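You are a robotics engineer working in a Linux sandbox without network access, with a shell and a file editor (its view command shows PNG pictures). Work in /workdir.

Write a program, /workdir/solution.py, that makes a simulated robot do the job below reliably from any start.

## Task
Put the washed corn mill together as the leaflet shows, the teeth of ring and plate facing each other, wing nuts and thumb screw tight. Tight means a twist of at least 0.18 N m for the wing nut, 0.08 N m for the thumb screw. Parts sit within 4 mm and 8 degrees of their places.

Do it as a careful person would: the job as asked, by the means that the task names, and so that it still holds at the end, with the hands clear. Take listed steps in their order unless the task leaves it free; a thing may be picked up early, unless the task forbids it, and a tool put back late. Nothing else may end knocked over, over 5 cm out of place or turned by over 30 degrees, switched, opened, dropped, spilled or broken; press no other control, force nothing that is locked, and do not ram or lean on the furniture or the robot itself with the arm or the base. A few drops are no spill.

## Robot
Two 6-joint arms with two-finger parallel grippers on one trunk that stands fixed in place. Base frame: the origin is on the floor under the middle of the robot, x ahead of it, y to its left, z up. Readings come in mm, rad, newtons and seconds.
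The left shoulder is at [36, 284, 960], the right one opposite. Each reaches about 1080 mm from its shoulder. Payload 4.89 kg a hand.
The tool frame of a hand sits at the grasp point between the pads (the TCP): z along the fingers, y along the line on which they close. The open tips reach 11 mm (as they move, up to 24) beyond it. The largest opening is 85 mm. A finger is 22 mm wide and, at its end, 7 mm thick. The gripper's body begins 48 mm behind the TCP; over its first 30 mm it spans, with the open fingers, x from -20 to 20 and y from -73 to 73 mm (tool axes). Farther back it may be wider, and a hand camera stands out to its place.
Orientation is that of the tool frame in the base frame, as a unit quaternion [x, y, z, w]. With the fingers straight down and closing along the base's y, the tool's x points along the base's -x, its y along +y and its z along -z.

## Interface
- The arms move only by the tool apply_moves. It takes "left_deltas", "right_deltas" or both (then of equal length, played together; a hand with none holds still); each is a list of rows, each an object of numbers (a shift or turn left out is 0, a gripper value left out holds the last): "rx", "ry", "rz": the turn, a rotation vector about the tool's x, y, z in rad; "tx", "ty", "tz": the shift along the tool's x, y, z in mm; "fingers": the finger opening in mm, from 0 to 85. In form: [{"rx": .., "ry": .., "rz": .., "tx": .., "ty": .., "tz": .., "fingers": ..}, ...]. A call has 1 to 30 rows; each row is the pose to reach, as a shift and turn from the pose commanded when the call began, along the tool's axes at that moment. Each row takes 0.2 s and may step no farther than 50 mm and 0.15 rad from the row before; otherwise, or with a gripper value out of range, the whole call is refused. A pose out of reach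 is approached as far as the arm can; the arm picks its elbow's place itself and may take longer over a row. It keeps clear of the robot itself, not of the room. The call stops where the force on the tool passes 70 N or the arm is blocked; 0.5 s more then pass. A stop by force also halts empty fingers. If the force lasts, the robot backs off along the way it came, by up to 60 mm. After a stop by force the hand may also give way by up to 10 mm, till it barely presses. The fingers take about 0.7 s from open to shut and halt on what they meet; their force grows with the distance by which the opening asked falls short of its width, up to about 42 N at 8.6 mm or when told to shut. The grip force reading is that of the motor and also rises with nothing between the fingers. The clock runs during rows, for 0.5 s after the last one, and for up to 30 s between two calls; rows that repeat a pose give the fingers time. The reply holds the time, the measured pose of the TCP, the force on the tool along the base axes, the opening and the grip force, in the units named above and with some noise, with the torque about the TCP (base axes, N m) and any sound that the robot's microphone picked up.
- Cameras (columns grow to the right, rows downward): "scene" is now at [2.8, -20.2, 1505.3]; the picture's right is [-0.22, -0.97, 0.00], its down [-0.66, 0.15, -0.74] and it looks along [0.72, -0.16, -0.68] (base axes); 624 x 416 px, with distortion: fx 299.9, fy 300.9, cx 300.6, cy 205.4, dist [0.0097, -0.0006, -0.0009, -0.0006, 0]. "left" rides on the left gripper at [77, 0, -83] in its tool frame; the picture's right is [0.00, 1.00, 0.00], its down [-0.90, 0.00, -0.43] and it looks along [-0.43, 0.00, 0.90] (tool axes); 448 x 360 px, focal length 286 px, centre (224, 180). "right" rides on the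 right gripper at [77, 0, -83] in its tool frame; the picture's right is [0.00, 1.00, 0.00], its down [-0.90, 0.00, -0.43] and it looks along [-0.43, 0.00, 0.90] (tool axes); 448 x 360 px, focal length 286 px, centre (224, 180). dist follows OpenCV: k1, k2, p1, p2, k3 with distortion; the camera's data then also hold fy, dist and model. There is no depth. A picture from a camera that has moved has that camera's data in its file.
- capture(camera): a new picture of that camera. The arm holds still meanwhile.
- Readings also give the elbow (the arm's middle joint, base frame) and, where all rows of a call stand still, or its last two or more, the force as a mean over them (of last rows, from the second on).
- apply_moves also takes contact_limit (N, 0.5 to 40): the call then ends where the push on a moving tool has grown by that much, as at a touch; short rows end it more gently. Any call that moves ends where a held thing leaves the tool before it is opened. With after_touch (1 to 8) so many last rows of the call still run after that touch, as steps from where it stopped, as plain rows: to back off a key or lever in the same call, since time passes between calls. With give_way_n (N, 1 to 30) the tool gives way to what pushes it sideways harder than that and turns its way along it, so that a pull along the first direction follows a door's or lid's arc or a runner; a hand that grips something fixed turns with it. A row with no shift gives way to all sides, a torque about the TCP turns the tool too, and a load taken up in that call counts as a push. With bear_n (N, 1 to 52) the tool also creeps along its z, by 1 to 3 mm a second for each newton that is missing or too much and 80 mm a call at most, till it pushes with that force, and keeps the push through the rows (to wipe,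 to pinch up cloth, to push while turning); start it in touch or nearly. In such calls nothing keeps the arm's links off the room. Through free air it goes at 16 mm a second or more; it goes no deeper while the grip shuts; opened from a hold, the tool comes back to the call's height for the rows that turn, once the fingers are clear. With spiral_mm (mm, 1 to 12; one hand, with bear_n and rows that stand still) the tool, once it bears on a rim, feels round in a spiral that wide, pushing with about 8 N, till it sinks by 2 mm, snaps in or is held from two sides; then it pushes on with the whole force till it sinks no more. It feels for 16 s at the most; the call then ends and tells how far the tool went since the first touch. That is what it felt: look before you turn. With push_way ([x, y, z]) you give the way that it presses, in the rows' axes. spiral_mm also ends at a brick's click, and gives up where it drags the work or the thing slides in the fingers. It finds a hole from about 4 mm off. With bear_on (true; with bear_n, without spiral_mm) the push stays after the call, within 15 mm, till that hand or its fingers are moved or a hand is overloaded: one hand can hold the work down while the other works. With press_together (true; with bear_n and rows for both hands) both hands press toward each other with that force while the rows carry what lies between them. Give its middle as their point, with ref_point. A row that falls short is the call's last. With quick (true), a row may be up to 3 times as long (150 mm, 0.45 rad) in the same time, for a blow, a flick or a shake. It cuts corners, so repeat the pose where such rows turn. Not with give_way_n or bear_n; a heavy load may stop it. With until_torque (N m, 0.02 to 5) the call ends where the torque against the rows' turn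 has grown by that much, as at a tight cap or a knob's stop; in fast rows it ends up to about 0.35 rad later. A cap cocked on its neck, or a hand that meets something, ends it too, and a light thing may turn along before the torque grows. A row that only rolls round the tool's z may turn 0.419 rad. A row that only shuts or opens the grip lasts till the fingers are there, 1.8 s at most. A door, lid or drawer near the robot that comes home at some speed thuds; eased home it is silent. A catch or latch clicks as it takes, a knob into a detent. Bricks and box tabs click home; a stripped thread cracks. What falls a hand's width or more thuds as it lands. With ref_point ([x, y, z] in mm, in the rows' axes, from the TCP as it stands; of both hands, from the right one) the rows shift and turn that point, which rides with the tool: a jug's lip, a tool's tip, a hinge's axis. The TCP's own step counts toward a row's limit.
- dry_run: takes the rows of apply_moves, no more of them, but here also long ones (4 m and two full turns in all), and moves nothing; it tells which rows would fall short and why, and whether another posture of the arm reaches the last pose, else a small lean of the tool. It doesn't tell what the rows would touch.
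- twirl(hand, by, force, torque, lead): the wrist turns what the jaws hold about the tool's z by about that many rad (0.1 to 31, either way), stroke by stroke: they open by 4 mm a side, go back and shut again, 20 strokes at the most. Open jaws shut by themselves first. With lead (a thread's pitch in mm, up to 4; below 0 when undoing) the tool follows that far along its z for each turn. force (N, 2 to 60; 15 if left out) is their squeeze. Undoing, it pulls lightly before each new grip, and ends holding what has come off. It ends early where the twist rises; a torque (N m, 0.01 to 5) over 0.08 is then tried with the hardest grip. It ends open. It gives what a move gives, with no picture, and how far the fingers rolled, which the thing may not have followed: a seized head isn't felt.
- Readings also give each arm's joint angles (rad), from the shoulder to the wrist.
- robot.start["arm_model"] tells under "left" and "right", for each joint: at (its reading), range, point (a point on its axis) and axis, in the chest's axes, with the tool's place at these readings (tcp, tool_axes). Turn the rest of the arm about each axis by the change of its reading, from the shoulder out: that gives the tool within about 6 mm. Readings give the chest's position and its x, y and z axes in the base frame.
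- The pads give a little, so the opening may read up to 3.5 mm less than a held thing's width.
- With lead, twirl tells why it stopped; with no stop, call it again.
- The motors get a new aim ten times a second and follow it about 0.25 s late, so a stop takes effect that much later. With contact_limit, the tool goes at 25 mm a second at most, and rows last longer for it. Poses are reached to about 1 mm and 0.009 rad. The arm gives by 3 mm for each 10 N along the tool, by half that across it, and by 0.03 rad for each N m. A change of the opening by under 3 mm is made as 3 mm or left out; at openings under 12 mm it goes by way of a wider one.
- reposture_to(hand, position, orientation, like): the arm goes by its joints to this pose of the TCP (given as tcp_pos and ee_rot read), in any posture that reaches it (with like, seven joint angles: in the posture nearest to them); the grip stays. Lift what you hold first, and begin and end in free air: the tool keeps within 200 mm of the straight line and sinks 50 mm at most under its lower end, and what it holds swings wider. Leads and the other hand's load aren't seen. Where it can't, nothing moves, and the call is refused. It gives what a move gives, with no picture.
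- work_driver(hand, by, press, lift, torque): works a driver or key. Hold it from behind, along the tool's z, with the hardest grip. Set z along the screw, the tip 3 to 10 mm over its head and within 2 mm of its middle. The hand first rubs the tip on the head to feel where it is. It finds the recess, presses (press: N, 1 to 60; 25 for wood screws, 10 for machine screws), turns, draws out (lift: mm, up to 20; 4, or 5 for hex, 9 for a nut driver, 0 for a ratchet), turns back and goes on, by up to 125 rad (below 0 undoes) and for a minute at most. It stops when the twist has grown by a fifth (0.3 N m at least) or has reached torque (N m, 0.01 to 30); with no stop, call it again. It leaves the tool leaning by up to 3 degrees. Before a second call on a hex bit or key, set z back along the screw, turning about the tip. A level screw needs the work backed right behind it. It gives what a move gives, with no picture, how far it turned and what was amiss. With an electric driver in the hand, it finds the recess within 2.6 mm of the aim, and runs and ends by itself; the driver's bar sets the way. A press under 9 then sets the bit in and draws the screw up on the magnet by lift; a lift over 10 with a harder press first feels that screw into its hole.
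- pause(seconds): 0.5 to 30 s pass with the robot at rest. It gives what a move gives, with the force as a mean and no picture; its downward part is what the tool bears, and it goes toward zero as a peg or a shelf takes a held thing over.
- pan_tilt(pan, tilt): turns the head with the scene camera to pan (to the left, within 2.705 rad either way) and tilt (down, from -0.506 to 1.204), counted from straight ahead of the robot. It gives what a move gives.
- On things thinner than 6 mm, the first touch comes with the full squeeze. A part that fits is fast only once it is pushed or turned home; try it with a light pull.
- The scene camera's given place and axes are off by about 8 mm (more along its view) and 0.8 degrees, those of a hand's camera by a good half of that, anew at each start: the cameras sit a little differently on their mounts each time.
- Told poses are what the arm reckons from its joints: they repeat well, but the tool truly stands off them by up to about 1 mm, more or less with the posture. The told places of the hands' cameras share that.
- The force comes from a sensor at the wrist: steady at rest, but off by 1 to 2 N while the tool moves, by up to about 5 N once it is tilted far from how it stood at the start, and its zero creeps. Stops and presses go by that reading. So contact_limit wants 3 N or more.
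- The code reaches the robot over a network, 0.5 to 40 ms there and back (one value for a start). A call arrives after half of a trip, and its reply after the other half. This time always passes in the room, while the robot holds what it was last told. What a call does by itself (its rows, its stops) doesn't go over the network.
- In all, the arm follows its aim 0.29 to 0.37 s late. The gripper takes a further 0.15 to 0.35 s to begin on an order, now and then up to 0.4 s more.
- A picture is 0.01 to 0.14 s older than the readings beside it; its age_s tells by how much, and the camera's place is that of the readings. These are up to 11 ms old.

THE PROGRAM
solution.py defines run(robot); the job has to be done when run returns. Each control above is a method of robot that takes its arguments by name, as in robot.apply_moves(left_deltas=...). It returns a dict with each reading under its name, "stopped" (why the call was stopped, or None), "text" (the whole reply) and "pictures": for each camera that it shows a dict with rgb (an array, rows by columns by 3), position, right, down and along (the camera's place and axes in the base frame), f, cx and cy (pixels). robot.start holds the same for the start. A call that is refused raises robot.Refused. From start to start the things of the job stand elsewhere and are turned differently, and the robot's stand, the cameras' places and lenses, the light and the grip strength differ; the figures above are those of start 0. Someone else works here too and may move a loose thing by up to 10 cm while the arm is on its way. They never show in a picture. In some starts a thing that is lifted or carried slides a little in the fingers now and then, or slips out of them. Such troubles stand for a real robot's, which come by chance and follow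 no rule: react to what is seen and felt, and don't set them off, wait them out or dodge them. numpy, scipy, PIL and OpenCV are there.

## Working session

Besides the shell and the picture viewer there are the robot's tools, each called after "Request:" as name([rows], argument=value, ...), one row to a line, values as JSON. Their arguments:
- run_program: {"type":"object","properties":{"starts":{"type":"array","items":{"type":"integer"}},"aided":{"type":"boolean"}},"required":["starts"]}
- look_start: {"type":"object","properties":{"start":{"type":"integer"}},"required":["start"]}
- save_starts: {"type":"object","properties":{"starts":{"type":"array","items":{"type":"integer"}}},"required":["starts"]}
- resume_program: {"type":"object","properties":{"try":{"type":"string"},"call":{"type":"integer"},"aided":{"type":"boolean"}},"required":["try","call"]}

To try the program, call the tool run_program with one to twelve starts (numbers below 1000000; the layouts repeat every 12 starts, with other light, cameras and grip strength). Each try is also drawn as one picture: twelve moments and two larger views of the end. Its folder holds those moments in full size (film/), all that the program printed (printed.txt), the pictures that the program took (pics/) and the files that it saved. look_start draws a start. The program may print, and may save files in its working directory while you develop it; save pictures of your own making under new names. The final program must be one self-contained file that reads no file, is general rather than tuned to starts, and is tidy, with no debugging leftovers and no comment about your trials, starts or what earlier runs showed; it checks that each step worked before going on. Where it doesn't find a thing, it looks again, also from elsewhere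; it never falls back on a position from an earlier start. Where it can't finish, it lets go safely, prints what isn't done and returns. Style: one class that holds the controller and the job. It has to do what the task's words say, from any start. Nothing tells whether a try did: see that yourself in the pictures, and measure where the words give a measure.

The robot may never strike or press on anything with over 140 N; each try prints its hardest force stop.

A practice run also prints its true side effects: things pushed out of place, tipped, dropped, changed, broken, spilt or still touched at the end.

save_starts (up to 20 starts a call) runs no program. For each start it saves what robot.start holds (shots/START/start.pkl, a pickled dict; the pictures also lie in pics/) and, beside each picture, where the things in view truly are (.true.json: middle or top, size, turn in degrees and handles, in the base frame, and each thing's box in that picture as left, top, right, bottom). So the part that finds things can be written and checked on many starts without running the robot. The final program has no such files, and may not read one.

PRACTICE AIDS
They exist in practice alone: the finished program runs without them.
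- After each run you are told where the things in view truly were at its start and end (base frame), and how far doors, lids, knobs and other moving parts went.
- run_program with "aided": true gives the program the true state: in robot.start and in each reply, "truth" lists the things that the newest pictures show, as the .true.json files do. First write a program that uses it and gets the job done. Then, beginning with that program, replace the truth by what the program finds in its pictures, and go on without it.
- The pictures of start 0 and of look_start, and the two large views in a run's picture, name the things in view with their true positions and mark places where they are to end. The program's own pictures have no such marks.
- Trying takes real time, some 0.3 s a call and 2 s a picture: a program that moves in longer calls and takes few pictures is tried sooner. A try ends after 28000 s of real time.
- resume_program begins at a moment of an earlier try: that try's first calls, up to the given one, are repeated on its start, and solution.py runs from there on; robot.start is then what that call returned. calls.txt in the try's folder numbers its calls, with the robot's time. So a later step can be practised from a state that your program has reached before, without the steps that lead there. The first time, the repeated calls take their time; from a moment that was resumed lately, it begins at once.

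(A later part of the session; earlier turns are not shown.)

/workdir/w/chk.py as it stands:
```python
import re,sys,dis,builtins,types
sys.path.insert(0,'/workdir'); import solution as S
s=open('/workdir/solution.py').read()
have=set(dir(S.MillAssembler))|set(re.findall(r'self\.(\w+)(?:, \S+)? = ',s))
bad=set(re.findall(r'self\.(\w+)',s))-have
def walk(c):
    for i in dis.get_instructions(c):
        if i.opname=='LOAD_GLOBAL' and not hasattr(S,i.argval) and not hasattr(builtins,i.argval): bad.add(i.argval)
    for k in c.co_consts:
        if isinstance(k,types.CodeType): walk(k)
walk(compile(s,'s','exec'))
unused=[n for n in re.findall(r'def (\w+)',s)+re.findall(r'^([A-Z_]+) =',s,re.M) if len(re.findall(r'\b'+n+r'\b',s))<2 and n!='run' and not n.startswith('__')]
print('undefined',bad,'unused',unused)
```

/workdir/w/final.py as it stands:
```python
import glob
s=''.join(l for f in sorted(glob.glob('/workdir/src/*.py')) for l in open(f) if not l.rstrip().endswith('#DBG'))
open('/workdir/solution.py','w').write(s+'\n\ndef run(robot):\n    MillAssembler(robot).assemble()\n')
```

Request:
run_program(starts=[118,123], aided=true)

```text
start 118: the program ran to its end; ended at 519 s after 181 calls; force stops 0; side effects: none; picture: runs/038_start118/film.png
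truly, at the start (base frame, mm): feed auger middle [652.0, 104.0, 764.0], turned 68.0 degrees; grinding ring middle [673.0, -109.0, 777.0], turned -90.0 degrees; grinding plate middle [979.0, -293.0, 749.0], turned 148.0 degrees; brass collar middle [688.0, -371.0, 759.0], turned -100.0 degrees; yoke middle [777.0, 79.0, 758.0], turned -154.0 degrees; nylon spacer middle [737.0, -424.0, 753.0], turned 3.0 degrees; crank middle [925.0, -459.0, 830.0], turned -90.0 degrees; hopper middle [833.0, -517.0, 778.0], turned -67.0 degrees; wooden hopper lid middle [839.0, -303.0, 757.0], turned 172.0 degrees; small enamel cup middle [885.0, 116.0, 757.0], turned 13.0 degrees; wing nut middle [647.0, -311.0, 755.0], turned 132.0 degrees; wing nut middle [707.0, -158.0, 755.0], turned 111.0 degrees; thumb screw middle [645.0, -547.0, 746.0], turned 94.0 degrees
truly, at the end (base frame, mm): feed auger middle [652.0, 104.0, 764.0], turned 68.0 degrees; grinding ring middle [673.0, -109.0, 777.0], turned -90.0 degrees; grinding plate middle [918.0, -295.0, 749.0], turned 118.0 degrees; brass collar middle [1104.0, -573.0, 750.0], turned 21.0 degrees; yoke middle [784.0, 89.0, 758.0], turned -145.0 degrees; nylon spacer middle [750.0, -18.0, 753.0], turned 89.0 degrees; crank middle [925.0, -459.0, 830.0], turned -90.0 degrees; hopper middle [833.0, -517.0, 778.0], turned -67.0 degrees; wooden hopper lid middle [839.0, -303.0, 757.0], turned 172.0 degrees; small enamel cup middle [885.0, 116.0, 757.0], turned 13.0 degrees; wing nut middle [695.0, -343.0, 755.0], turned 117.0 degrees; wing nut middle [707.0, -158.0, 755.0], turned 111.0 degrees; thumb screw middle [645.0, -547.0, 746.0], turned 94.0 degrees

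start 123: the program ran to its end; ended at 598 s after 191 calls; force stops 0; side effects: none; picture: runs/038_start123/film.png
truly, at the start (base frame, mm): feed auger middle [704.0, -54.0, 764.0], turned 175.0 degrees; grinding ring middle [673.0, -109.0, 777.0], turned -90.0 degrees; grinding plate middle [673.0, 70.0, 776.0], turned -173.0 degrees; brass collar middle [604.0, 39.0, 750.0], turned -58.0 degrees; yoke middle [780.0, 121.0, 758.0], turned 54.0 degrees; nylon spacer middle [628.0, -222.0, 753.0], turned 106.0 degrees; crank middle [925.0, -459.0, 830.0], turned -90.0 degrees; hopper middle [741.0, -451.0, 778.0], turned 108.0 degrees; wooden hopper lid middle [868.0, -310.0, 757.0], turned 180.0 degrees; small enamel cup middle [947.0, -19.0, 757.0], turned -98.0 degrees; wing nut middle [617.0, -167.0, 747.0], turned -133.0 degrees; wing nut middle [722.0, -217.0, 747.0], turned 128.0 degrees; thumb screw middle [839.0, -545.0, 746.0], turned -50.0 degrees
truly, at the end (base frame, mm): feed auger middle [704.0, -54.0, 764.0], turned 175.0 degrees; grinding ring middle [673.0, -109.0, 777.0], turned -90.0 degrees; grinding plate middle [722.0, 76.0, 749.0], turned -125.0 degrees; yoke middle [761.0, 148.0, 758.0], turned 51.0 degrees; nylon spacer middle [789.0, 21.0, 753.0], turned 151.0 degrees; crank middle [925.0, -459.0, 830.0], turned -90.0 degrees; hopper middle [741.0, -451.0, 778.0], turned 108.0 degrees; wooden hopper lid middle [868.0, -310.0, 757.0], turned 180.0 degrees; small enamel cup middle [947.0, -19.0, 757.0], turned -98.0 degrees; wing nut middle [622.0, -156.0, 747.0], turned -157.0 degrees; wing nut middle [722.0, -217.0, 747.0], turned 128.0 degrees
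```

```bash
cd /workdir; for r in 118 123; do echo == $r; grep -E "PUSH|expect|TO LEAFLET|NO SITE|Setback|Mishap|setback|leant|no push|Not|not " runs/038_start$r/log.txt | cut -c1-200 | head -40; cat runs/038_start$r/printed.txt | cut -c1-200 | tail -10; done
```

```text
== 118
TO LEAFLET spacer r 6.8 w27 ox-5 d2.5 | lean24 az-175 s1 c4.8 | lean24 az-158 s1 c1.9
TO LEAFLET collar r 9.0 w21 ox4 d2.5 | lean44 az79 s1 c4.4 | lean44 az-159 s1 c1.6
PUSH collar
Setback: there is no way to take hold of the collar.
PUSH collar
Setback: there is no way to take hold of the collar.
PUSH plate
expect at [32.1 -180.5 10.1] up [0.01 0. 1.] err [-6. -17.1 0.3]
Setback: the auger seems to have been moved.
PUSH yoke
expect at [-104.7 255.4 19.1] up [-0. 0.01 1.] err [-6.4 35.5 0.3]
PUSH wing nut
expect at [-174.9 -214.3 15.2] up [-0. 1. 0.01] err [9.8 -1.8 -0.6]
== 123
TO LEAFLET spacer r 7.4 w27 ox-5 d2.5 | lean17 az-131 s1 c1.9 | lean17 az145 s1 c1.7
TO LEAFLET collar r 9.8 w21 ox-7 d2.5 | lean23 az122 s1 c1.4 | lean25 az169 s1 c0.6
PUSH collar
expect at [146.9 -343.8 10.] up [1. -0. 0.01] err [-11. 7.9 0.]
PUSH plate
expect at [-198.1 226.7 39.6] up [1. 0.01 0.] err [-40.5 20.7 30.7]
PUSH yoke
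expect at [-158.5 310.4 20.6] up [0. 0. 1.] err [-39.9 32.3 2.7]
PUSH wing nut
expect at [-252.1 -18.7 8.5] up [0.02 1. -0.01] err [5.3 7.3 1.6]
```

```bash
cd /workdir && cat src/j_job.py src/h_handling.py
```

```text
    # -------------------------------------------------------------------------------- the job

    def bring(self, part, aside=False):
        """Takes a part to its seat, or else to a place on the table from where it can go there.
        Where no hand can get at it, it makes room."""
        self.map_obstacles(part)
        plan, to_seat = self.plan_move(part, aside)
        if plan is None or len(part.misses) > 3 and part.steps % 4 == 0:
            hindrance = None if aside or plan else self.hindrance(part)
            if hindrance is None:
                self.push_aside(part)
            else:
                self.put_aside(hindrance)
            return
        for visit in (plan.take, plan.put):
            self.find_ways(visit, self.best_way_out)
        try:
            self.take(part, plan.take)
            if to_seat:
                self.put(plan.put)
            else:
                self.lay_down(plan.put)
        except Setback as setback:
            distrust(part.kind, plan.take.grasp, 0.15 if isinstance(setback, Mishap) or part.misses else 1.5)
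            raise

    def put_aside(self, part):
        """Moves a part that is in the way to a free spot of the table."""
        self.locate(part)
        part.fitted = False
        self.bring(part, aside=True)
        self.examine(part)

    def in_the_way(self, part):
        """The loose parts that lie close to a part's way into its seat."""
        way = cKDTree(self.sweep_of(part))
        return [loose for loose in self.loose_parts(but=part)
                if way.query(apply(loose.pose, loose.kind.coarse))[0].min() < 45]

    def recover(self):
        """Gets the hands into free air, and lays down what they hold."""
        for hand in self.hands:
            self.get_clear(hand)
        self.check_hold()
        if self.hold is None:
            return
        hold = self.hold
        grasp = SimpleNamespace(held=hold.held, tool=inverse(hold.held), grip=hold.grasp.grip, sound=True, cost=0)
        kind = with_grasps(SimpleNamespace(**vars(hold.part.kind)), [grasp])
        leans = [0 * Z] + [0.6 * direction(azimuth * DEG, np.pi / 2) for azimuth in range(0, 360, 90)]
        stops = self.stopovers(kind, [grasp.tool[:3, :3] @ unit(lean - Z) for lean in leans])
        for stop in sorted(stops, key=lambda stop: stop.cost + stop.least[HANDS.index(hold.hand), 0]):
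            site = stop.make()
            plan = self.plan_carry(site, site, [hold.hand])
            if plan is not None:
                self.lay_down(plan.put)
                return
        raise Setback(f"there is nowhere to lay the {kind.name} down")

    def advance(self, part):
        """Looks at a part and does the next thing that it needs."""
        if self.is_near_seat(part):
            self.inspect(part)
        if part.fitted:
            if not part.tight:
                self.tighten(part)
                self.doubted.append(part)
            return
        for loose in self.in_the_way(part):
            self.put_aside(loose)
        if not self.is_near_seat(part):
            self.examine(part)
            if self.is_near_seat(part):
                return
        self.bring(part)

    def undone(self):
        return [part for part in self.parts if not (part.fitted and part.tight)]

    def step(self, part):
        """Clears up after the last step, then settles a doubt or else gets on with a part."""
        self.recover()
        if self.doubted:
            self.locate(self.doubted.pop(0))
        else:
            self.advance(part)

    def attempt(self, action, *arguments):
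        """Does something and tells whether it went through. No error may leave the robot holding a part."""
        try:
            action(*arguments)
        except Exception as error:
            print(f"Setback: {error}.")
            isinstance(error, (Setback, self.robot.Refused)) or print(traceback.format_exc())  #DBG
            return False
        return True

    def work(self):
        """Goes through the leaflet. A part is left behind only when it is seen to be in place."""
        while self.doubted or self.undone():
            part = (self.doubted or self.undone())[0]
            part.steps += 1
            step_begins(self, part)  #DBG
            if part.steps > PATIENCE:
                raise Setback(f"the {part.kind.name} could not be fitted")
            self.attempt(self.step, part)

    def withdraw(self):
        """Leaves the hands empty and clear of the work."""
        self.recover()
        for hand in self.hands:
            self.fold_away(hand)

    def assemble(self):
        """Does the whole job, or as much of it as can be done."""
        if self.attempt(self.get_bearings) or self.attempt(self.get_bearings):
            self.attempt(self.work)
        for _ in range(4):
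            if self.attempt(self.withdraw):
                break
        names = [part.kind.name for part in self.undone()]
        print("Not done: " + ", ".join(names) if names else "The mill is put together.")

    # ------------------------------------------------------------------------------- handling

    def check_hold(self):
        """Notices by the fingers' opening that a part has slipped. What is still caught between
        them is let go if it has next to no way to fall."""
        hold = self.hold
        if hold is None:
            return
        if self.state["stopped"]:
            self.state = self.robot.pause(seconds=0.8)
        part, opening = hold.part, self.opening(hold.hand)
        if opening > max(hold.opening - 4, hold.opening / 2):
            return
        part.pose = self.tool(hold.hand) @ hold.held
        aloft = (part.pose - set_on_floor(part.kind, part.pose, self.bench))[2, 3] > 20
        if opening > 2 and aloft and not self.is_near_seat(part):
            hold.opening, hold.slid = opening, np.inf
            raise Mishap(f"the {part.kind.name} has turned in the fingers")
        self.hold, part.fell, part.last_seen = None, True, apply(part.pose, part.kind.shape.middle)
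        seat = self.seat_of(part)[0] if part is self.undone()[0] else None
        if seat is not None and norm((part.pose - seat)[:2, 3]) < 70 + part.clear and (part.pose - seat)[2, 3] > -30:
            self.doubt_last_part()
            self.doubted.insert(0, part)
            part.pose = part.pose if self.is_near_seat(part) else seat
        else:
            part.pose = None if aloft else part.pose
        self.draw_back(hold)
        raise Mishap(f"the {part.kind.name} slipped out of the fingers")

    def doubt_last_part(self):
        self.doubted = [part for part in self.parts if part.fitted][-1:]

    def carry(self, hand, waypoints, step=20.0, contact_limit=14):
        """Moves the tool gently among the things, where it is not meant to touch any."""
        arrived = self.follow(hand, waypoints, step, contact_limit=contact_limit)
        self.check_hold()
        if not arrived:
            raise Setback("the hand was held up")

    def go_to(self, hand, side, tool):
        """Takes a hand through free air to a pose."""
        self.fold_away(other(hand))
        arrived = self.travel(hand, joints_for(hand, tool, side))
        self.check_hold()
        if not arrived:
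            raise Setback("the arm did not get through")

    def reach_in(self, hand, tool):
        """Takes an empty hand from free air to a pose among the things."""
        way = self.best_way_out(hand, 1, tool, self.opening(hand), 1.0)
        if way is None:
            raise Setback("the hand finds no way in")
        self.go_to(hand, 1, way[-1])
        self.carry(hand, [way[0], tool])

    def get_clear(self, hand):
        """Takes a hand that is among the things out into free air."""
        for _ in range(6):
            tool, opening, load = self.tool(hand), self.opening(hand), self.load(hand)
            if self.may_travel(hand, self.joints(hand), opening, load):
                return
            least = self.hand_clearance(tool, hand_boxes(opening, opening), 3.0) - 0.5
            way = (self.best_way_out(hand, self.side(hand), tool, opening, least, load=load)
                   or self.best_way_out(hand, self.side(hand), tool, opening, least))
            self.follow(hand, way or [self.eased(hand)], step=8, contact_limit=15)

    def eased(self, hand):
        """The tool pose, a short step away, that gains arm and hand the most room."""
        tool, boxes = self.tool(hand), hand_boxes(self.opening(hand), self.opening(hand))

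        def room(there):
            joints = postures_for(hand, there, self.side(hand))[0]
            return (3 * min(self.arm_leeway(hand, *arm_chain(hand, joints)), 8) - strain(joints)
                    + self.hand_clearance(there, boxes, 20) + 0.3 * (there - tool)[:3, 3] @ (Z - tool[:3, 2]))

        return max((shift(12 * unit(way)) @ tool for way in itertools.product((-1, 0, 1), repeat=3)), key=room)

    def touch_down(self, hand):
        """Lets finger tips that are just above the table sink until they brush it."""
        tips = apply(self.tool(hand), corners_of(*hand_boxes(self.opening(hand), self.opening(hand))))
        height = (tips[:, 2] - floor_under(self.bench, tips)).min()
        if not self.follow(hand, [shift(-min(height + 3, 7) * Z) @ self.aim[hand]], step=0.6, contact_limit=3):
            self.follow(hand, [shift(1.5 * Z) @ self.aim[hand]])
        print("  touch down", round(height, 1), self.force(hand))  #DBG

    def take(self, part, visit):
        """Picks a part up, after a last look from just above it."""
        hand, kind, width = visit.hand, part.kind, visit.grasp.grip.width
        self.map_obstacles()
        self.set_fingers(hand, width + ROOM_TO_OPEN)
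        self.go_to(hand, visit.side, visit.empty[-1])
        self.check_places(self.loose_parts(), [self.picture(hand)])
        way = polyline([visit.tool] + visit.empty, 15)
        near = [tool for tool in way if apart(tool, visit.tool) < 40]
        self.carry(hand, way[len(near) - 1:][::-1])
        view = self.picture(hand)
        blockers = self.neighbours(part, visit.tool[:3, 3])
        doubt = (1.2, 1.2, 0.3, 0.003, 0.003, 0.5 / kind.shape.radius)
        seen = fit_pose(kind.shape, part.pose, [view], doubt, (4, 3, 2, 1.2, 0.8), blockers)
        shown = support(kind.shape, seen, [view], blockers)
        correction = seen @ inverse(part.pose)
        self.sort_out([view], part)  #DBG
        print("  pre-grasp", round(shown, 2), round(likeness(kind, seen, [view], blockers), 2), (seen - part.pose)[:3, 3], turn_of(correction) / DEG, err(self, kind, seen))  #DBG
        show(view, [(kind.shape, seen)], blockers)  #DBG
        if shown < SHOWN_ENOUGH or difference(kind, seen, part.pose) > 6:
            raise Setback(f"the {kind.name} is no longer where it was")
        tool = correction @ visit.tool
        part.misses.append(visit)
        if not self.follow(hand, [correction @ there for there in near[-2::-1]] + [tool], 5, contact_limit=8):
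            if apart(self.tool(hand), tool) > 2.5:
                raise Setback(f"the fingers did not get round the {kind.name}")
            self.follow(hand, [self.aim[hand] @ shift(-Z)])
        elif lies_low(kind, seen):
            self.touch_down(hand)
        print("  at grasp", six_of(inverse(tool) @ self.tool(hand)), self.force(hand))  #DBG
        self.set_fingers(hand, 0)
        print("  closed", width, self.opening(hand), self.state[hand + "_gripper_force"], self.force(hand))  #DBG
        least = np.clip(width - 4.5, 1.5, 8 if visit.grasp.grip.rough else OPEN)
        if not least < self.opening(hand) < width + 3.5:
            self.set_fingers(hand, width + ROOM_TO_OPEN)
            raise Setback(f"the fingers did not close well on the {kind.name}")
        self.hold = SimpleNamespace(part=part, hand=hand, held=inverse(self.tool(hand)) @ seen,
                                    grasp=visit.grasp, opening=self.opening(hand), slid=0.0)
        part.fell = part.fitted = False
        self.map_obstacles(part)
        if not self.follow(hand, [correction @ visit.loaded[0]], step=5, contact_limit=20):
            self.check_hold()
            self.let_go(visit)
            raise Setback(f"the {kind.name} does not come free")
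        part.misses = []
        self.carry(hand, visit.loaded[1:], step=12)
        print("  lifted", self.opening(hand), self.force(hand), self.torque(hand))  #DBG

    def look_in_hand(self):
        """Measures how the held part sits between the fingers. Gives the picture and its drift.

        One picture tells little about distance and tilt, so these are left as they are unless the
        part has plainly slid."""
        hold, shape = self.hold, self.hold.part.kind.shape
        view = self.picture(hold.hand)
        where, middle = view.tool @ hold.held, view.tool[:3, 3]
        drift = self.drift(view, [(shape, where)])
        blockers = [(thing, drift @ there) for thing, there in self.neighbours(hold.part, middle, 200)]
        note_known(view, blockers)
        expected = tally(shape, where, [view], blockers)[1]
        if expected < 0.35 * tally(shape, where, [view])[1]:
            print("  in hand hidden")  #DBG
            return view, drift
        sight = frame(middle + 15 * view.tool[:3, 2] - view.pose[:3, 3], view.tool[:3, 1], middle)

        def fitted(start, doubt):
            there = fit_pose(shape, start, [view], doubt, (6, 4, 3, 2, 1.2, 0.8), blockers, sight)
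            return support(shape, there, [view], blockers, 0.8 * expected), there

        as_before = support(shape, where, [view], blockers) + 0.03, where
        shown, where = max(as_before, fitted(where, (1.5, 1.0, 0.08, 0.02, 0.004, 0.02)), key=by_score)
        kept = shown  #DBG
        if shown < STILL_THERE:
            best = max((fitted(view.tool @ slid @ hold.held, (2, 1.0, 2, 0.03, 0.05, 0.03))
                        for slid in SLIDES), key=by_score)
            if best[0] > 1.6 * shown:
                shown, where = best
        held = inverse(view.tool) @ where
        print("  in hand", round(kept, 2), round(shown, 2), (held - hold.held)[:3, 3], turn_of(held @ inverse(hold.held)) / DEG, err(self, hold.part.kind, where))  #DBG
        show(view, [(shape, where)], blockers)  #DBG
        if shown < SHOWN_ENOUGH:
            hold.slid = np.inf
        else:
            hold.slid += norm((held @ inverse(hold.held))[:3] @ (0, 0, 15, 1) - 15 * Z)
            hold.held = held
        return view, drift

    def drift(self, view, blockers):
        """The shift, across the line of sight, between where the mill is reckoned to be and where
        a near picture shows it."""
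        fixed = [(MILL, self.bench)] + [(part.kind.shape, part.pose) for part in self.parts if part.fitted]

        def place(x, where):
            return shift(x) @ inverse(view.pose) @ where

        sightings = [(view, shape, partial(place, where=where),
                      blockers + [item for item in fixed if item[1] is not where]) for shape, where in fixed]
        return shift(view.pose[:3, :3] @ fit_edges(sightings, (0.6, 0.6, 0.03), (3, 2, 1.2, 0.8)))

    def line_up(self):
        """Looks at the held part before its seat. Gives the tool pose that puts it there."""
        (view, drift), hold = self.look_in_hand(), self.hold
        where = view.tool @ hold.held
        tool = nearest_alike(hold.part, drift @ self.seat_of(hold.part)[0], where) @ inverse(hold.held)
        clearance = self.hand_clearance(tool, hand_boxes(hold.opening, hold.opening + ROOM_TO_OPEN), 0)
        print("  drift", drift[:3, 3], "clearance", round(clearance, 1))  #DBG
        if (hold.slid > (4.5 if hold.part.thread else 25) or clearance < -2.5
                or self.posture_at(hold.hand, self.side(hold.hand), tool) is None):
            raise Mishap(f"the {hold.part.kind.name} has slid too far in the fingers")
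        return tool

    def push_home(self, tool):
        """Pushes the held part into its seat, feeling round for the way where it is held up."""
        hand, part = self.hold.hand, self.hold.part
        seat, out = self.seat_of(part)
        lead = seat[:3, 3] + ((apply(seat, part.kind.shape.corners) - seat[:3, 3]) @ out).min() * out
        home = (part.guided - part.thread.started / 2 if part.thread
                else min(0.72 * part.guided, 4.0) if out[2] > 0.9 else 1.8)
        across = frame(out, tool[:3, 1] + 0.1 * tool[:3, 0])[:3, :2]
        gap = part.guided + 1
        for number, offset in enumerate(PECKS):
            goal = shift(across @ offset) @ tool
            self.follow(hand, [shift((gap + 3) * out) @ goal], contact_limit=12)
            skew = (self.tool(hand) - goal)[:3, :3] @ apply(inverse(tool), lead)
            goal = shift((skew @ out) * out - skew) @ goal
            self.follow(hand, [shift(depth * out) @ goal for depth in (gap + 2, home - (5 if part.thread else 9))],
                        step=1.0 if part.thread else 2.5, contact_limit=4 if part.thread else min(6 + 3 * number, 12))
            gap = (self.tool(hand) - goal)[:3, 3] @ out
            print("  pushed", offset, "gap", round(gap, 1), "skew", round(norm(skew), 1), (self.tool(hand) - goal)[:3, 3] - gap * out, self.force(hand))  #DBG
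            self.check_hold()
            if gap < home:
                return
            self.follow(hand, [shift(3 * out) @ self.aim[hand]])
            if number % 8 == 0:
                tool = self.line_up()
        self.doubt_last_part()
        raise Setback(f"the {part.kind.name} does not go in")

    def put(self, visit):
        """Carries the held part to its seat, pushes it home and lets go of it."""
        hand, part = visit.hand, self.hold.part
        out = self.seat_of(part)[1]
        self.go_to(hand, visit.side, visit.loaded[-1])
        self.look_in_hand()
        self.carry(hand, visit.loaded[-2::-1])
        try:
            tool = self.line_up()
            if part.clear > part.guided + 15:
                self.carry(hand, [shift(gap * out) @ tool for gap in (part.clear, part.guided + 8)],
                           step=5, contact_limit=8)
                tool = self.line_up()
            self.push_home(tool)
        except Setback:
            if self.hold is not None:
                back = (visit.loaded[0] - self.aim[hand])[:3, 3] @ out
                self.follow(hand, [shift(back * out) @ self.aim[hand]], step=5, contact_limit=25)
            raise
        self.let_go(visit)

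    def let_go(self, visit):
        """Leaves the held part where it is."""
        hold, self.hold = self.hold, None
        hold.part.pose, hold.part.last_seen = self.tool(hold.hand) @ hold.held, visit.pose[:3, 3]
        self.draw_back(hold, [self.aim[hold.hand] @ inverse(visit.tool) @ visit.empty[0], *visit.empty])

    def draw_back(self, hold, planned=()):
        """Opens the fingers and draws them away from what they held."""
        hand, opening = hold.hand, max(hold.opening, hold.grasp.grip.width - 3) + ROOM_TO_OPEN
        self.set_fingers(hand, opening)
        tool = self.aim[hand]
        least = self.hand_clearance(tool, hand_boxes(opening, opening), 3.0) - 0.5
        way = self.best_way_out(hand, self.side(hand), tool, opening, least,
                                left=apply(hold.held, hold.part.kind.coarse))
        self.map_obstacles()
        self.carry(hand, way or list(planned))

    def lay_down(self, visit):
        """Carries the held part to a place on the table and sets it down."""
        hand, kind = visit.hand, self.hold.part.kind
        self.go_to(hand, visit.side, visit.loaded[-1])
        self.carry(hand, visit.loaded[-2::-1])
        self.look_in_hand()
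        tool = set_on_floor(kind, visit.tool @ self.hold.held, self.bench) @ inverse(self.hold.held)
        if self.follow(hand, [shift(4 * Z) @ tool], step=5, contact_limit=5):
            self.follow(hand, [shift(-3 * Z) @ tool], step=1, contact_limit=4)
        print("  laid", (self.tool(hand) - tool)[:3, 3], self.force(hand))  #DBG
        self.let_go(visit)

    def push_aside(self, part):
        """Pushes a part, with shut fingers, to where it is easier to get at."""
        self.map_obstacles(part)
        push = self.plan_push(part)
        self.map_obstacles()
        self.set_fingers(push.hand, 0)
        self.go_to(push.hand, push.side, push.way_in[0])
        self.carry(push.hand, push.way_in[1:], contact_limit=8)
        went = self.follow(push.hand, [push.end], step=4, contact_limit=10)
        part.pose = shift((self.tool(push.hand) - push.way_in[-1])[:3, 3]) @ part.pose
        self.carry(push.hand, push.way_out if went else push.way_in[::-1])
```

```bash
cd /workdir && python w/final.py && python w/chk.py && awk 'length>120' solution.py | wc -l && grep -c DBG solution.py; cp solution.py w/final_v2.py; wc -l solution.py; head -40 solution.py
```

```text
undefined set() unused []
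0
0
2832 solution.py
"""Puts the corn mill together with two arms, the head camera and the two hand cameras.

The mill and its parts are modelled as solids and found by fitting their outlines to pictures. For
each part, in the leaflet's order, a hand, a grasp and a clear way are planned, with a stop on the
table where it needs a new grip. The part is pushed home by feel and then looked at in its seat;
nuts and screw are turned until the wrist feels that they are tight. After any setback the robot
looks again and goes on from what it sees.

Lengths are in mm, angles in rad, and poses are 4 x 4 matrices in the robot's base frame unless
their name says otherwise. The bench frame has its origin on the table top under the face of the
mill's flange: x points to the back of the table, y along the barrel toward its mouth, z up.
"""
import itertools
from functools import partial
from types import SimpleNamespace

import cv2
import numpy as np
from scipy.ndimage import gaussian_filter
from scipy.sparse.csgraph import dijkstra
from scipy.spatial import ConvexHull, cKDTree
from scipy.spatial.transform import Rotation

X, Y, Z = np.eye(3)
HANDS = ("left", "right")
DEG = np.pi / 180
BOX_CORNERS = np.array(list(itertools.product((0, 1), repeat=3)))


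# ---------------------------------------------------------------------------------------- poses

def unit(v):
    v = np.asarray(v, float)
    return v / np.maximum(np.linalg.norm(v, axis=-1, keepdims=True), 1e-12)


def norm(v):
    return np.linalg.norm(v, axis=-1)
```

Request:
run_program(starts=[360006,480007,612008,732009,852010,972011])

```text
start 360006: the program ran to its end; ended at 1913 s after 784 calls; force stops 0; side effects: none; picture: runs/039_start360006/film.png
truly, at the start (base frame, mm): feed auger middle [828.0, 288.0, 756.0], turned 178.0 degrees; grinding ring middle [673.0, -9.0, 777.0], turned -90.0 degrees; grinding plate middle [881.0, 90.0, 749.0], turned -90.0 degrees; brass collar middle [751.0, 90.0, 751.0], turned 23.0 degrees; yoke middle [846.0, 174.0, 758.0], turned 84.0 degrees; nylon spacer middle [863.0, -343.0, 753.0], turned -106.0 degrees; crank middle [925.0, -359.0, 830.0], turned -90.0 degrees; hopper middle [753.0, -394.0, 778.0], turned -2.0 degrees; wooden hopper lid middle [925.0, -211.0, 757.0], turned 25.0 degrees; small enamel cup middle [780.0, 13.0, 757.0], turned -81.0 degrees; wing nut middle [981.0, -355.0, 747.0], turned 63.0 degrees; thumb screw middle [772.0, -253.0, 746.0], turned -61.0 degrees
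truly, at the end (base frame, mm): grinding ring middle [880.0, -27.0, 889.0], turned -90.0 degrees; grinding plate middle [880.0, -12.0, 889.0], turned -90.0 degrees; brass collar middle [880.0, 5.0, 888.0], turned -90.0 degrees; yoke middle [881.0, 42.0, 884.0], turned -90.0 degrees; nylon spacer middle [880.0, -141.0, 889.0], turned -90.0 degrees; crank middle [880.0, -187.0, 845.0], turned -90.0 degrees; hopper middle [879.0, -75.0, 954.0], turned 164.0 degrees; wooden hopper lid middle [880.0, -76.0, 1002.0], turned -128.0 degrees; small enamel cup middle [881.0, -10.0, 769.0], turned -20.0 degrees; wing nut middle [932.0, 28.0, 886.0], turned 78.0 degrees; wing nut middle [828.0, 28.0, 886.0], turned 5.0 degrees; thumb screw middle [880.0, -158.0, 919.0], turned 91.0 degrees
Setback: the wing nut slipped out of the fingers.
The mill is put together.

start 480007: the program ran to its end; ended at 1826 s after 757 calls; force stops 0; side effects: none; picture: runs/039_start480007/film.png
truly, at the start (base frame, mm): feed auger middle [676.0, 135.0, 764.0], turned -90.0 degrees; grinding ring middle [673.0, -9.0, 777.0], turned -90.0 degrees; grinding plate middle [673.0, -123.0, 760.0], turned -100.0 degrees; brass collar middle [782.0, -153.0, 751.0], turned -129.0 degrees; yoke middle [933.0, 167.0, 758.0], turned -149.0 degrees; nylon spacer middle [671.0, -309.0, 761.0], turned -79.0 degrees; crank middle [925.0, -359.0, 830.0], turned -90.0 degrees; hopper middle [785.0, -491.0, 778.0], turned 164.0 degrees; wooden hopper lid middle [925.0, -213.0, 757.0], turned 147.0 degrees; small enamel cup middle [771.0, 128.0, 757.0], turned 158.0 degrees; wing nut middle [794.0, 29.0, 747.0], turned 90.0 degrees; wing nut middle [670.0, -415.0, 747.0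], turned 152.0 degrees; thumb screw middle [677.0, -261.0, 754.0], turned -161.0 degrees
truly, at the end (base frame, mm): feed auger middle [880.0, -80.0, 889.0], turned -90.0 degrees; grinding ring middle [880.0, -27.0, 889.0], turned -90.0 degrees; grinding plate middle [880.0, -13.0, 888.0], turned -90.0 degrees; brass collar middle [880.0, 5.0, 888.0], turned -90.0 degrees; yoke middle [879.0, 41.0, 884.0], turned -90.0 degrees; nylon spacer middle [880.0, -141.0, 889.0], turned -90.0 degrees; crank middle [880.0, -187.0, 845.0], turned -90.0 degrees; hopper middle [880.0, -76.0, 954.0], turned -30.0 degrees; wooden hopper lid middle [879.0, -77.0, 1002.0], turned -152.0 degrees; small enamel cup middle [880.0, -9.0, 769.0], turned 81.0 degrees; wing nut middle [932.0, 28.0, 886.0], turned 82.0 degrees; wing nut middle [828.0, 28.0, 886.0], turned 52.0 degrees; thumb screw middle [880.0, -158.0, 919.0], turned 92.0 degrees
Setback: the lid seems to have been moved.
The mill is put together.

start 612008: the program ran to its end; ended at 2157 s after 904 calls; force stops 0; side effects: none; picture: runs/039_start612008/film.png
truly, at the start (base frame, mm): feed auger middle [676.0, 135.0, 764.0], turned -90.0 degrees; grinding ring middle [673.0, -9.0, 777.0], turned -90.0 degrees; grinding plate middle [766.0, -55.0, 749.0], turned -7.0 degrees; brass collar middle [724.0, 23.0, 751.0], turned 89.0 degrees; yoke middle [1028.0, 43.0, 758.0], turned 71.0 degrees; nylon spacer middle [680.0, -313.0, 761.0], turned -66.0 degrees; crank middle [925.0, -359.0, 830.0], turned -90.0 degrees; hopper middle [716.0, -456.0, 778.0], turned -3.0 degrees; wooden hopper lid middle [845.0, -211.0, 757.0], turned 92.0 degrees; small enamel cup middle [760.0,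 142.0, 757.0], turned 3.0 degrees; wing nut middle [750.0, -374.0, 747.0], turned 8.0 degrees; wing nut middle [674.0, -231.0, 755.0], turned -86.0 degrees; thumb screw middle [735.0, -243.0, 746.0], turned -166.0 degrees
truly, at the end (base frame, mm): grinding ring middle [880.0, -27.0, 889.0], turned -90.0 degrees; grinding plate middle [880.0, -13.0, 888.0], turned -90.0 degrees; brass collar middle [881.0, 4.0, 888.0], turned -90.0 degrees; yoke middle [881.0, 41.0, 884.0], turned -90.0 degrees; nylon spacer middle [880.0, -141.0, 889.0], turned -90.0 degrees; crank middle [881.0, -187.0, 845.0], turned -90.0 degrees; hopper middle [880.0, -76.0, 954.0], turned 161.0 degrees; wooden hopper lid middle [881.0, -76.0, 1002.0], turned 125.0 degrees; small enamel cup middle [880.0, -9.0, 769.0], turned 35.0 degrees; wing nut middle [932.0, 28.0, 886.0], turned -26.0 degrees; wing nut middle [828.0, 28.0, 886.0], turned 68.0 degrees; thumb screw middle [880.0, -158.0, 919.0], turned 61.0 degrees
Setback: the yoke slipped out of the fingers.
Setback: the wing nut slipped out of the fingers.
Setback: the wing nut slipped out of the fingers.
Setback: the fingers did not close well on the wing nut.
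Setback: the lid slipped out of the fingers.
The mill is put together.

start 732009: the program ran to its end; ended at 1823 s after 751 calls; force stops 0; side effects: none; picture: runs/039_start732009/film.png
truly, at the start (base frame, mm): feed auger middle [676.0, 35.0, 764.0], turned -90.0 degrees; grinding ring middle [673.0, -109.0, 777.0], turned -90.0 degrees; grinding plate middle [800.0, -23.0, 768.0], turned 54.0 degrees; brass collar middle [621.0, -200.0, 751.0], turned -15.0 degrees; yoke middle [814.0, 131.0, 758.0], turned -100.0 degrees; nylon spacer middle [880.0, -314.0, 753.0], turned 74.0 degrees; crank middle [925.0, -459.0, 830.0], turned -90.0 degrees; hopper middle [649.0, -548.0, 778.0], turned 140.0 degrees; wooden hopper lid middle [756.0, -333.0, 758.0], turned -143.0 degrees; small enamel cup middle [808.0, 44.0, 757.0], turned -1.0 degrees; wing nut middle [888.0, -381.0, 747.0], turned -152.0 degrees; wing nut middle [803.0, -200.0, 749.0], turned 47.0 degrees; thumb screw middle [814.0, -546.0, 746.0], turned -56.0 degrees
truly, at the end (base frame, mm): grinding ring middle [880.0, -127.0, 889.0], turned -90.0 degrees; grinding plate middle [880.0, -113.0, 888.0], turned -90.0 degrees; brass collar middle [880.0, -95.0, 888.0], turned -90.0 degrees; yoke middle [881.0, -59.0, 884.0], turned -90.0 degrees; nylon spacer middle [880.0, -242.0, 889.0], turned -90.0 degrees; crank middle [880.0, -287.0, 845.0], turned -90.0 degrees; hopper middle [881.0, -176.0, 954.0], turned -101.0 degrees; wooden hopper lid middle [880.0, -175.0, 1002.0], turned -25.0 degrees; small enamel cup middle [881.0, -109.0, 769.0], turned -61.0 degrees; wing nut middle [828.0, -72.0, 886.0], turned 49.0 degrees; wing nut middle [932.0, -72.0,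 886.0], turned 69.0 degrees; thumb screw middle [880.0, -258.0, 919.0], turned 93.0 degrees
Setback: the lid seems to have been moved.
Setback: the wing nut slipped out of the fingers.
The mill is put together.

start 852010: the program ran to its end; ended at 1911 s after 775 calls; force stops 0; side effects: none; picture: runs/039_start852010/film.png
truly, at the start (base frame, mm): feed auger middle [652.0, 105.0, 764.0], turned 68.0 degrees; grinding ring middle [673.0, -109.0, 777.0], turned -90.0 degrees; grinding plate middle [979.0, -293.0, 749.0], turned 148.0 degrees; brass collar middle [689.0, -371.0, 759.0], turned -100.0 degrees; yoke middle [777.0, 79.0, 758.0], turned -154.0 degrees; nylon spacer middle [737.0, -423.0, 753.0], turned 3.0 degrees; crank middle [925.0, -459.0, 830.0], turned -90.0 degrees; hopper middle [833.0, -517.0, 778.0], turned -67.0 degrees; wooden hopper lid middle [839.0, -303.0, 757.0], turned 172.0 degrees; small enamel cup middle [885.0, 117.0, 757.0], turned 13.0 degrees; wing nut middle [647.0, -310.0, 755.0], turned 132.0 degrees; wing nut middle [707.0, -158.0, 755.0], turned 111.0 degrees; thumb screw middle [645.0, -546.0, 746.0], turned 94.0 degrees
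truly, at the end (base frame, mm): feed auger middle [880.0, -178.0, 889.0], turned -90.0 degrees; grinding ring middle [880.0, -126.0, 889.0], turned -90.0 degrees; grinding plate middle [880.0, -112.0, 889.0], turned -90.0 degrees; brass collar middle [879.0, -94.0, 888.0], turned -90.0 degrees; yoke middle [881.0, -58.0, 884.0], turned -90.0 degrees; crank middle [971.0, -314.0, 753.0], turned -41.0 degrees; hopper middle [833.0, -517.0, 778.0], turned -67.0 degrees; wooden hopper lid middle [771.0, 40.0, 757.0], turned 81.0 degrees; small enamel cup middle [885.0, 117.0, 757.0], turned 13.0 degrees; wing nut middle [828.0, -72.0, 886.0], turned 69.0 degrees; thumb screw middle [645.0, -546.0, 746.0], turned 94.0 degrees
Setback: the hand was held up.
Setback: the fingers did not close well on the wing nut.
Setback: the wing nut slipped out of the fingers.
Setback: the crank slipped out of the fingers.
Setback: there is no way to take hold of the crank.
Setback: there is no way to take hold of the crank.
Setback: there is no way to take hold of the crank.
Setback: there is no way to take hold of the crank.
Setback: there is no way to take hold of the crank.
Setback: there is no way to take hold of the crank.
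Setback: there is no way to take hold of the crank.
Setback: there is no way to take hold of the crank.
Setback: there is no way to take hold of the crank.
Setback: there is no way to take hold of the crank.
Setback: there is no way to take hold of the crank.
Setback: there is no way to take hold of the crank.
Setback: there is no way to take hold of the crank.
Setback: there is no way to take hold of the crank.
Setback: there is no way to take hold of the crank.
Setback: there is no way to take hold of the crank.
Setback: there is no way to take hold of the crank.
Setback: there is no way to take hold of the crank.
Setback: there is no way to take hold of the crank.
Setback: there is no way to take hold of the crank.
Setback: there is no way to take hold of the crank.
Setback: there is no way to take hold of the crank.
Setback: there is no way to take hold of the crank.
Setback: there is no way to take hold of the crank.
Setback: there is no way to take hold of the crank.
Setback: there is no way to take hold of the crank.
Setback: there is no way to take hold of the crank.
Setback: there is no way to take hold of the crank.
Setback: there is no way to take hold of the crank.
Setback: there is no way to take hold of the crank.
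Setback: there is no way to take hold of the crank.
Setback: there is no way to take hold of the crank.
Setback: there is no way to take hold of the crank.
Setback: the crank could not be fitted.
Not done: crank, thumb screw, hopper, lid, cup

start 972011: the program ran to its end; ended at 2171 s after 898 calls; force stops 0; side effects: none; picture: runs/039_start972011/film.png
truly, at the start (base frame, mm): feed auger middle [739.0, -54.0, 757.0], turned -178.0 degrees; grinding ring middle [673.0, -109.0, 777.0], turned -90.0 degrees; grinding plate middle [1019.0, -293.0, 749.0], turned -37.0 degrees; brass collar middle [781.0, -132.0, 751.0], turned 76.0 degrees; yoke middle [889.0, 20.0, 758.0], turned 81.0 degrees; nylon spacer middle [744.0, -167.0, 753.0], turned 79.0 degrees; crank middle [925.0, -459.0, 830.0], turned -90.0 degrees; hopper middle [672.0, -531.0, 778.0], turned 169.0 degrees; wooden hopper lid middle [897.0, -303.0, 757.0], turned -86.0 degrees; small enamel cup middle [736.0, 129.0, 757.0], turned 19.0 degrees; wing nut middle [731.0, -222.0, 747.0], turned 29.0 degrees; wing nut middle [799.0, -271.0, 747.0], turned 70.0 degrees; thumb screw middle [754.0, -389.0, 746.0], turned 55.0 degrees
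truly, at the end (base frame, mm): grinding ring middle [880.0, -126.0, 889.0], turned -90.0 degrees; grinding plate middle [880.0, -112.0, 888.0], turned -90.0 degrees; yoke middle [880.0, -58.0, 884.0], turned -90.0 degrees; crank middle [880.0, -287.0, 845.0], turned -90.0 degrees; hopper middle [880.0, -176.0, 954.0], turned -75.0 degrees; wooden hopper lid middle [879.0, -176.0, 1002.0], turned -86.0 degrees; small enamel cup middle [881.0, -111.0, 769.0], turned 17.0 degrees; wing nut middle [932.0, -72.0, 886.0], turned -82.0 degrees; wing nut middle [828.0, -72.0, 886.0], turned -48.0 degrees; thumb screw middle [880.0, -258.0, 919.0], turned 88.0 degrees
Setback: the fingers did not close well on the wing nut.
Setback: the wing nut slipped out of the fingers.
The mill is put together.
```

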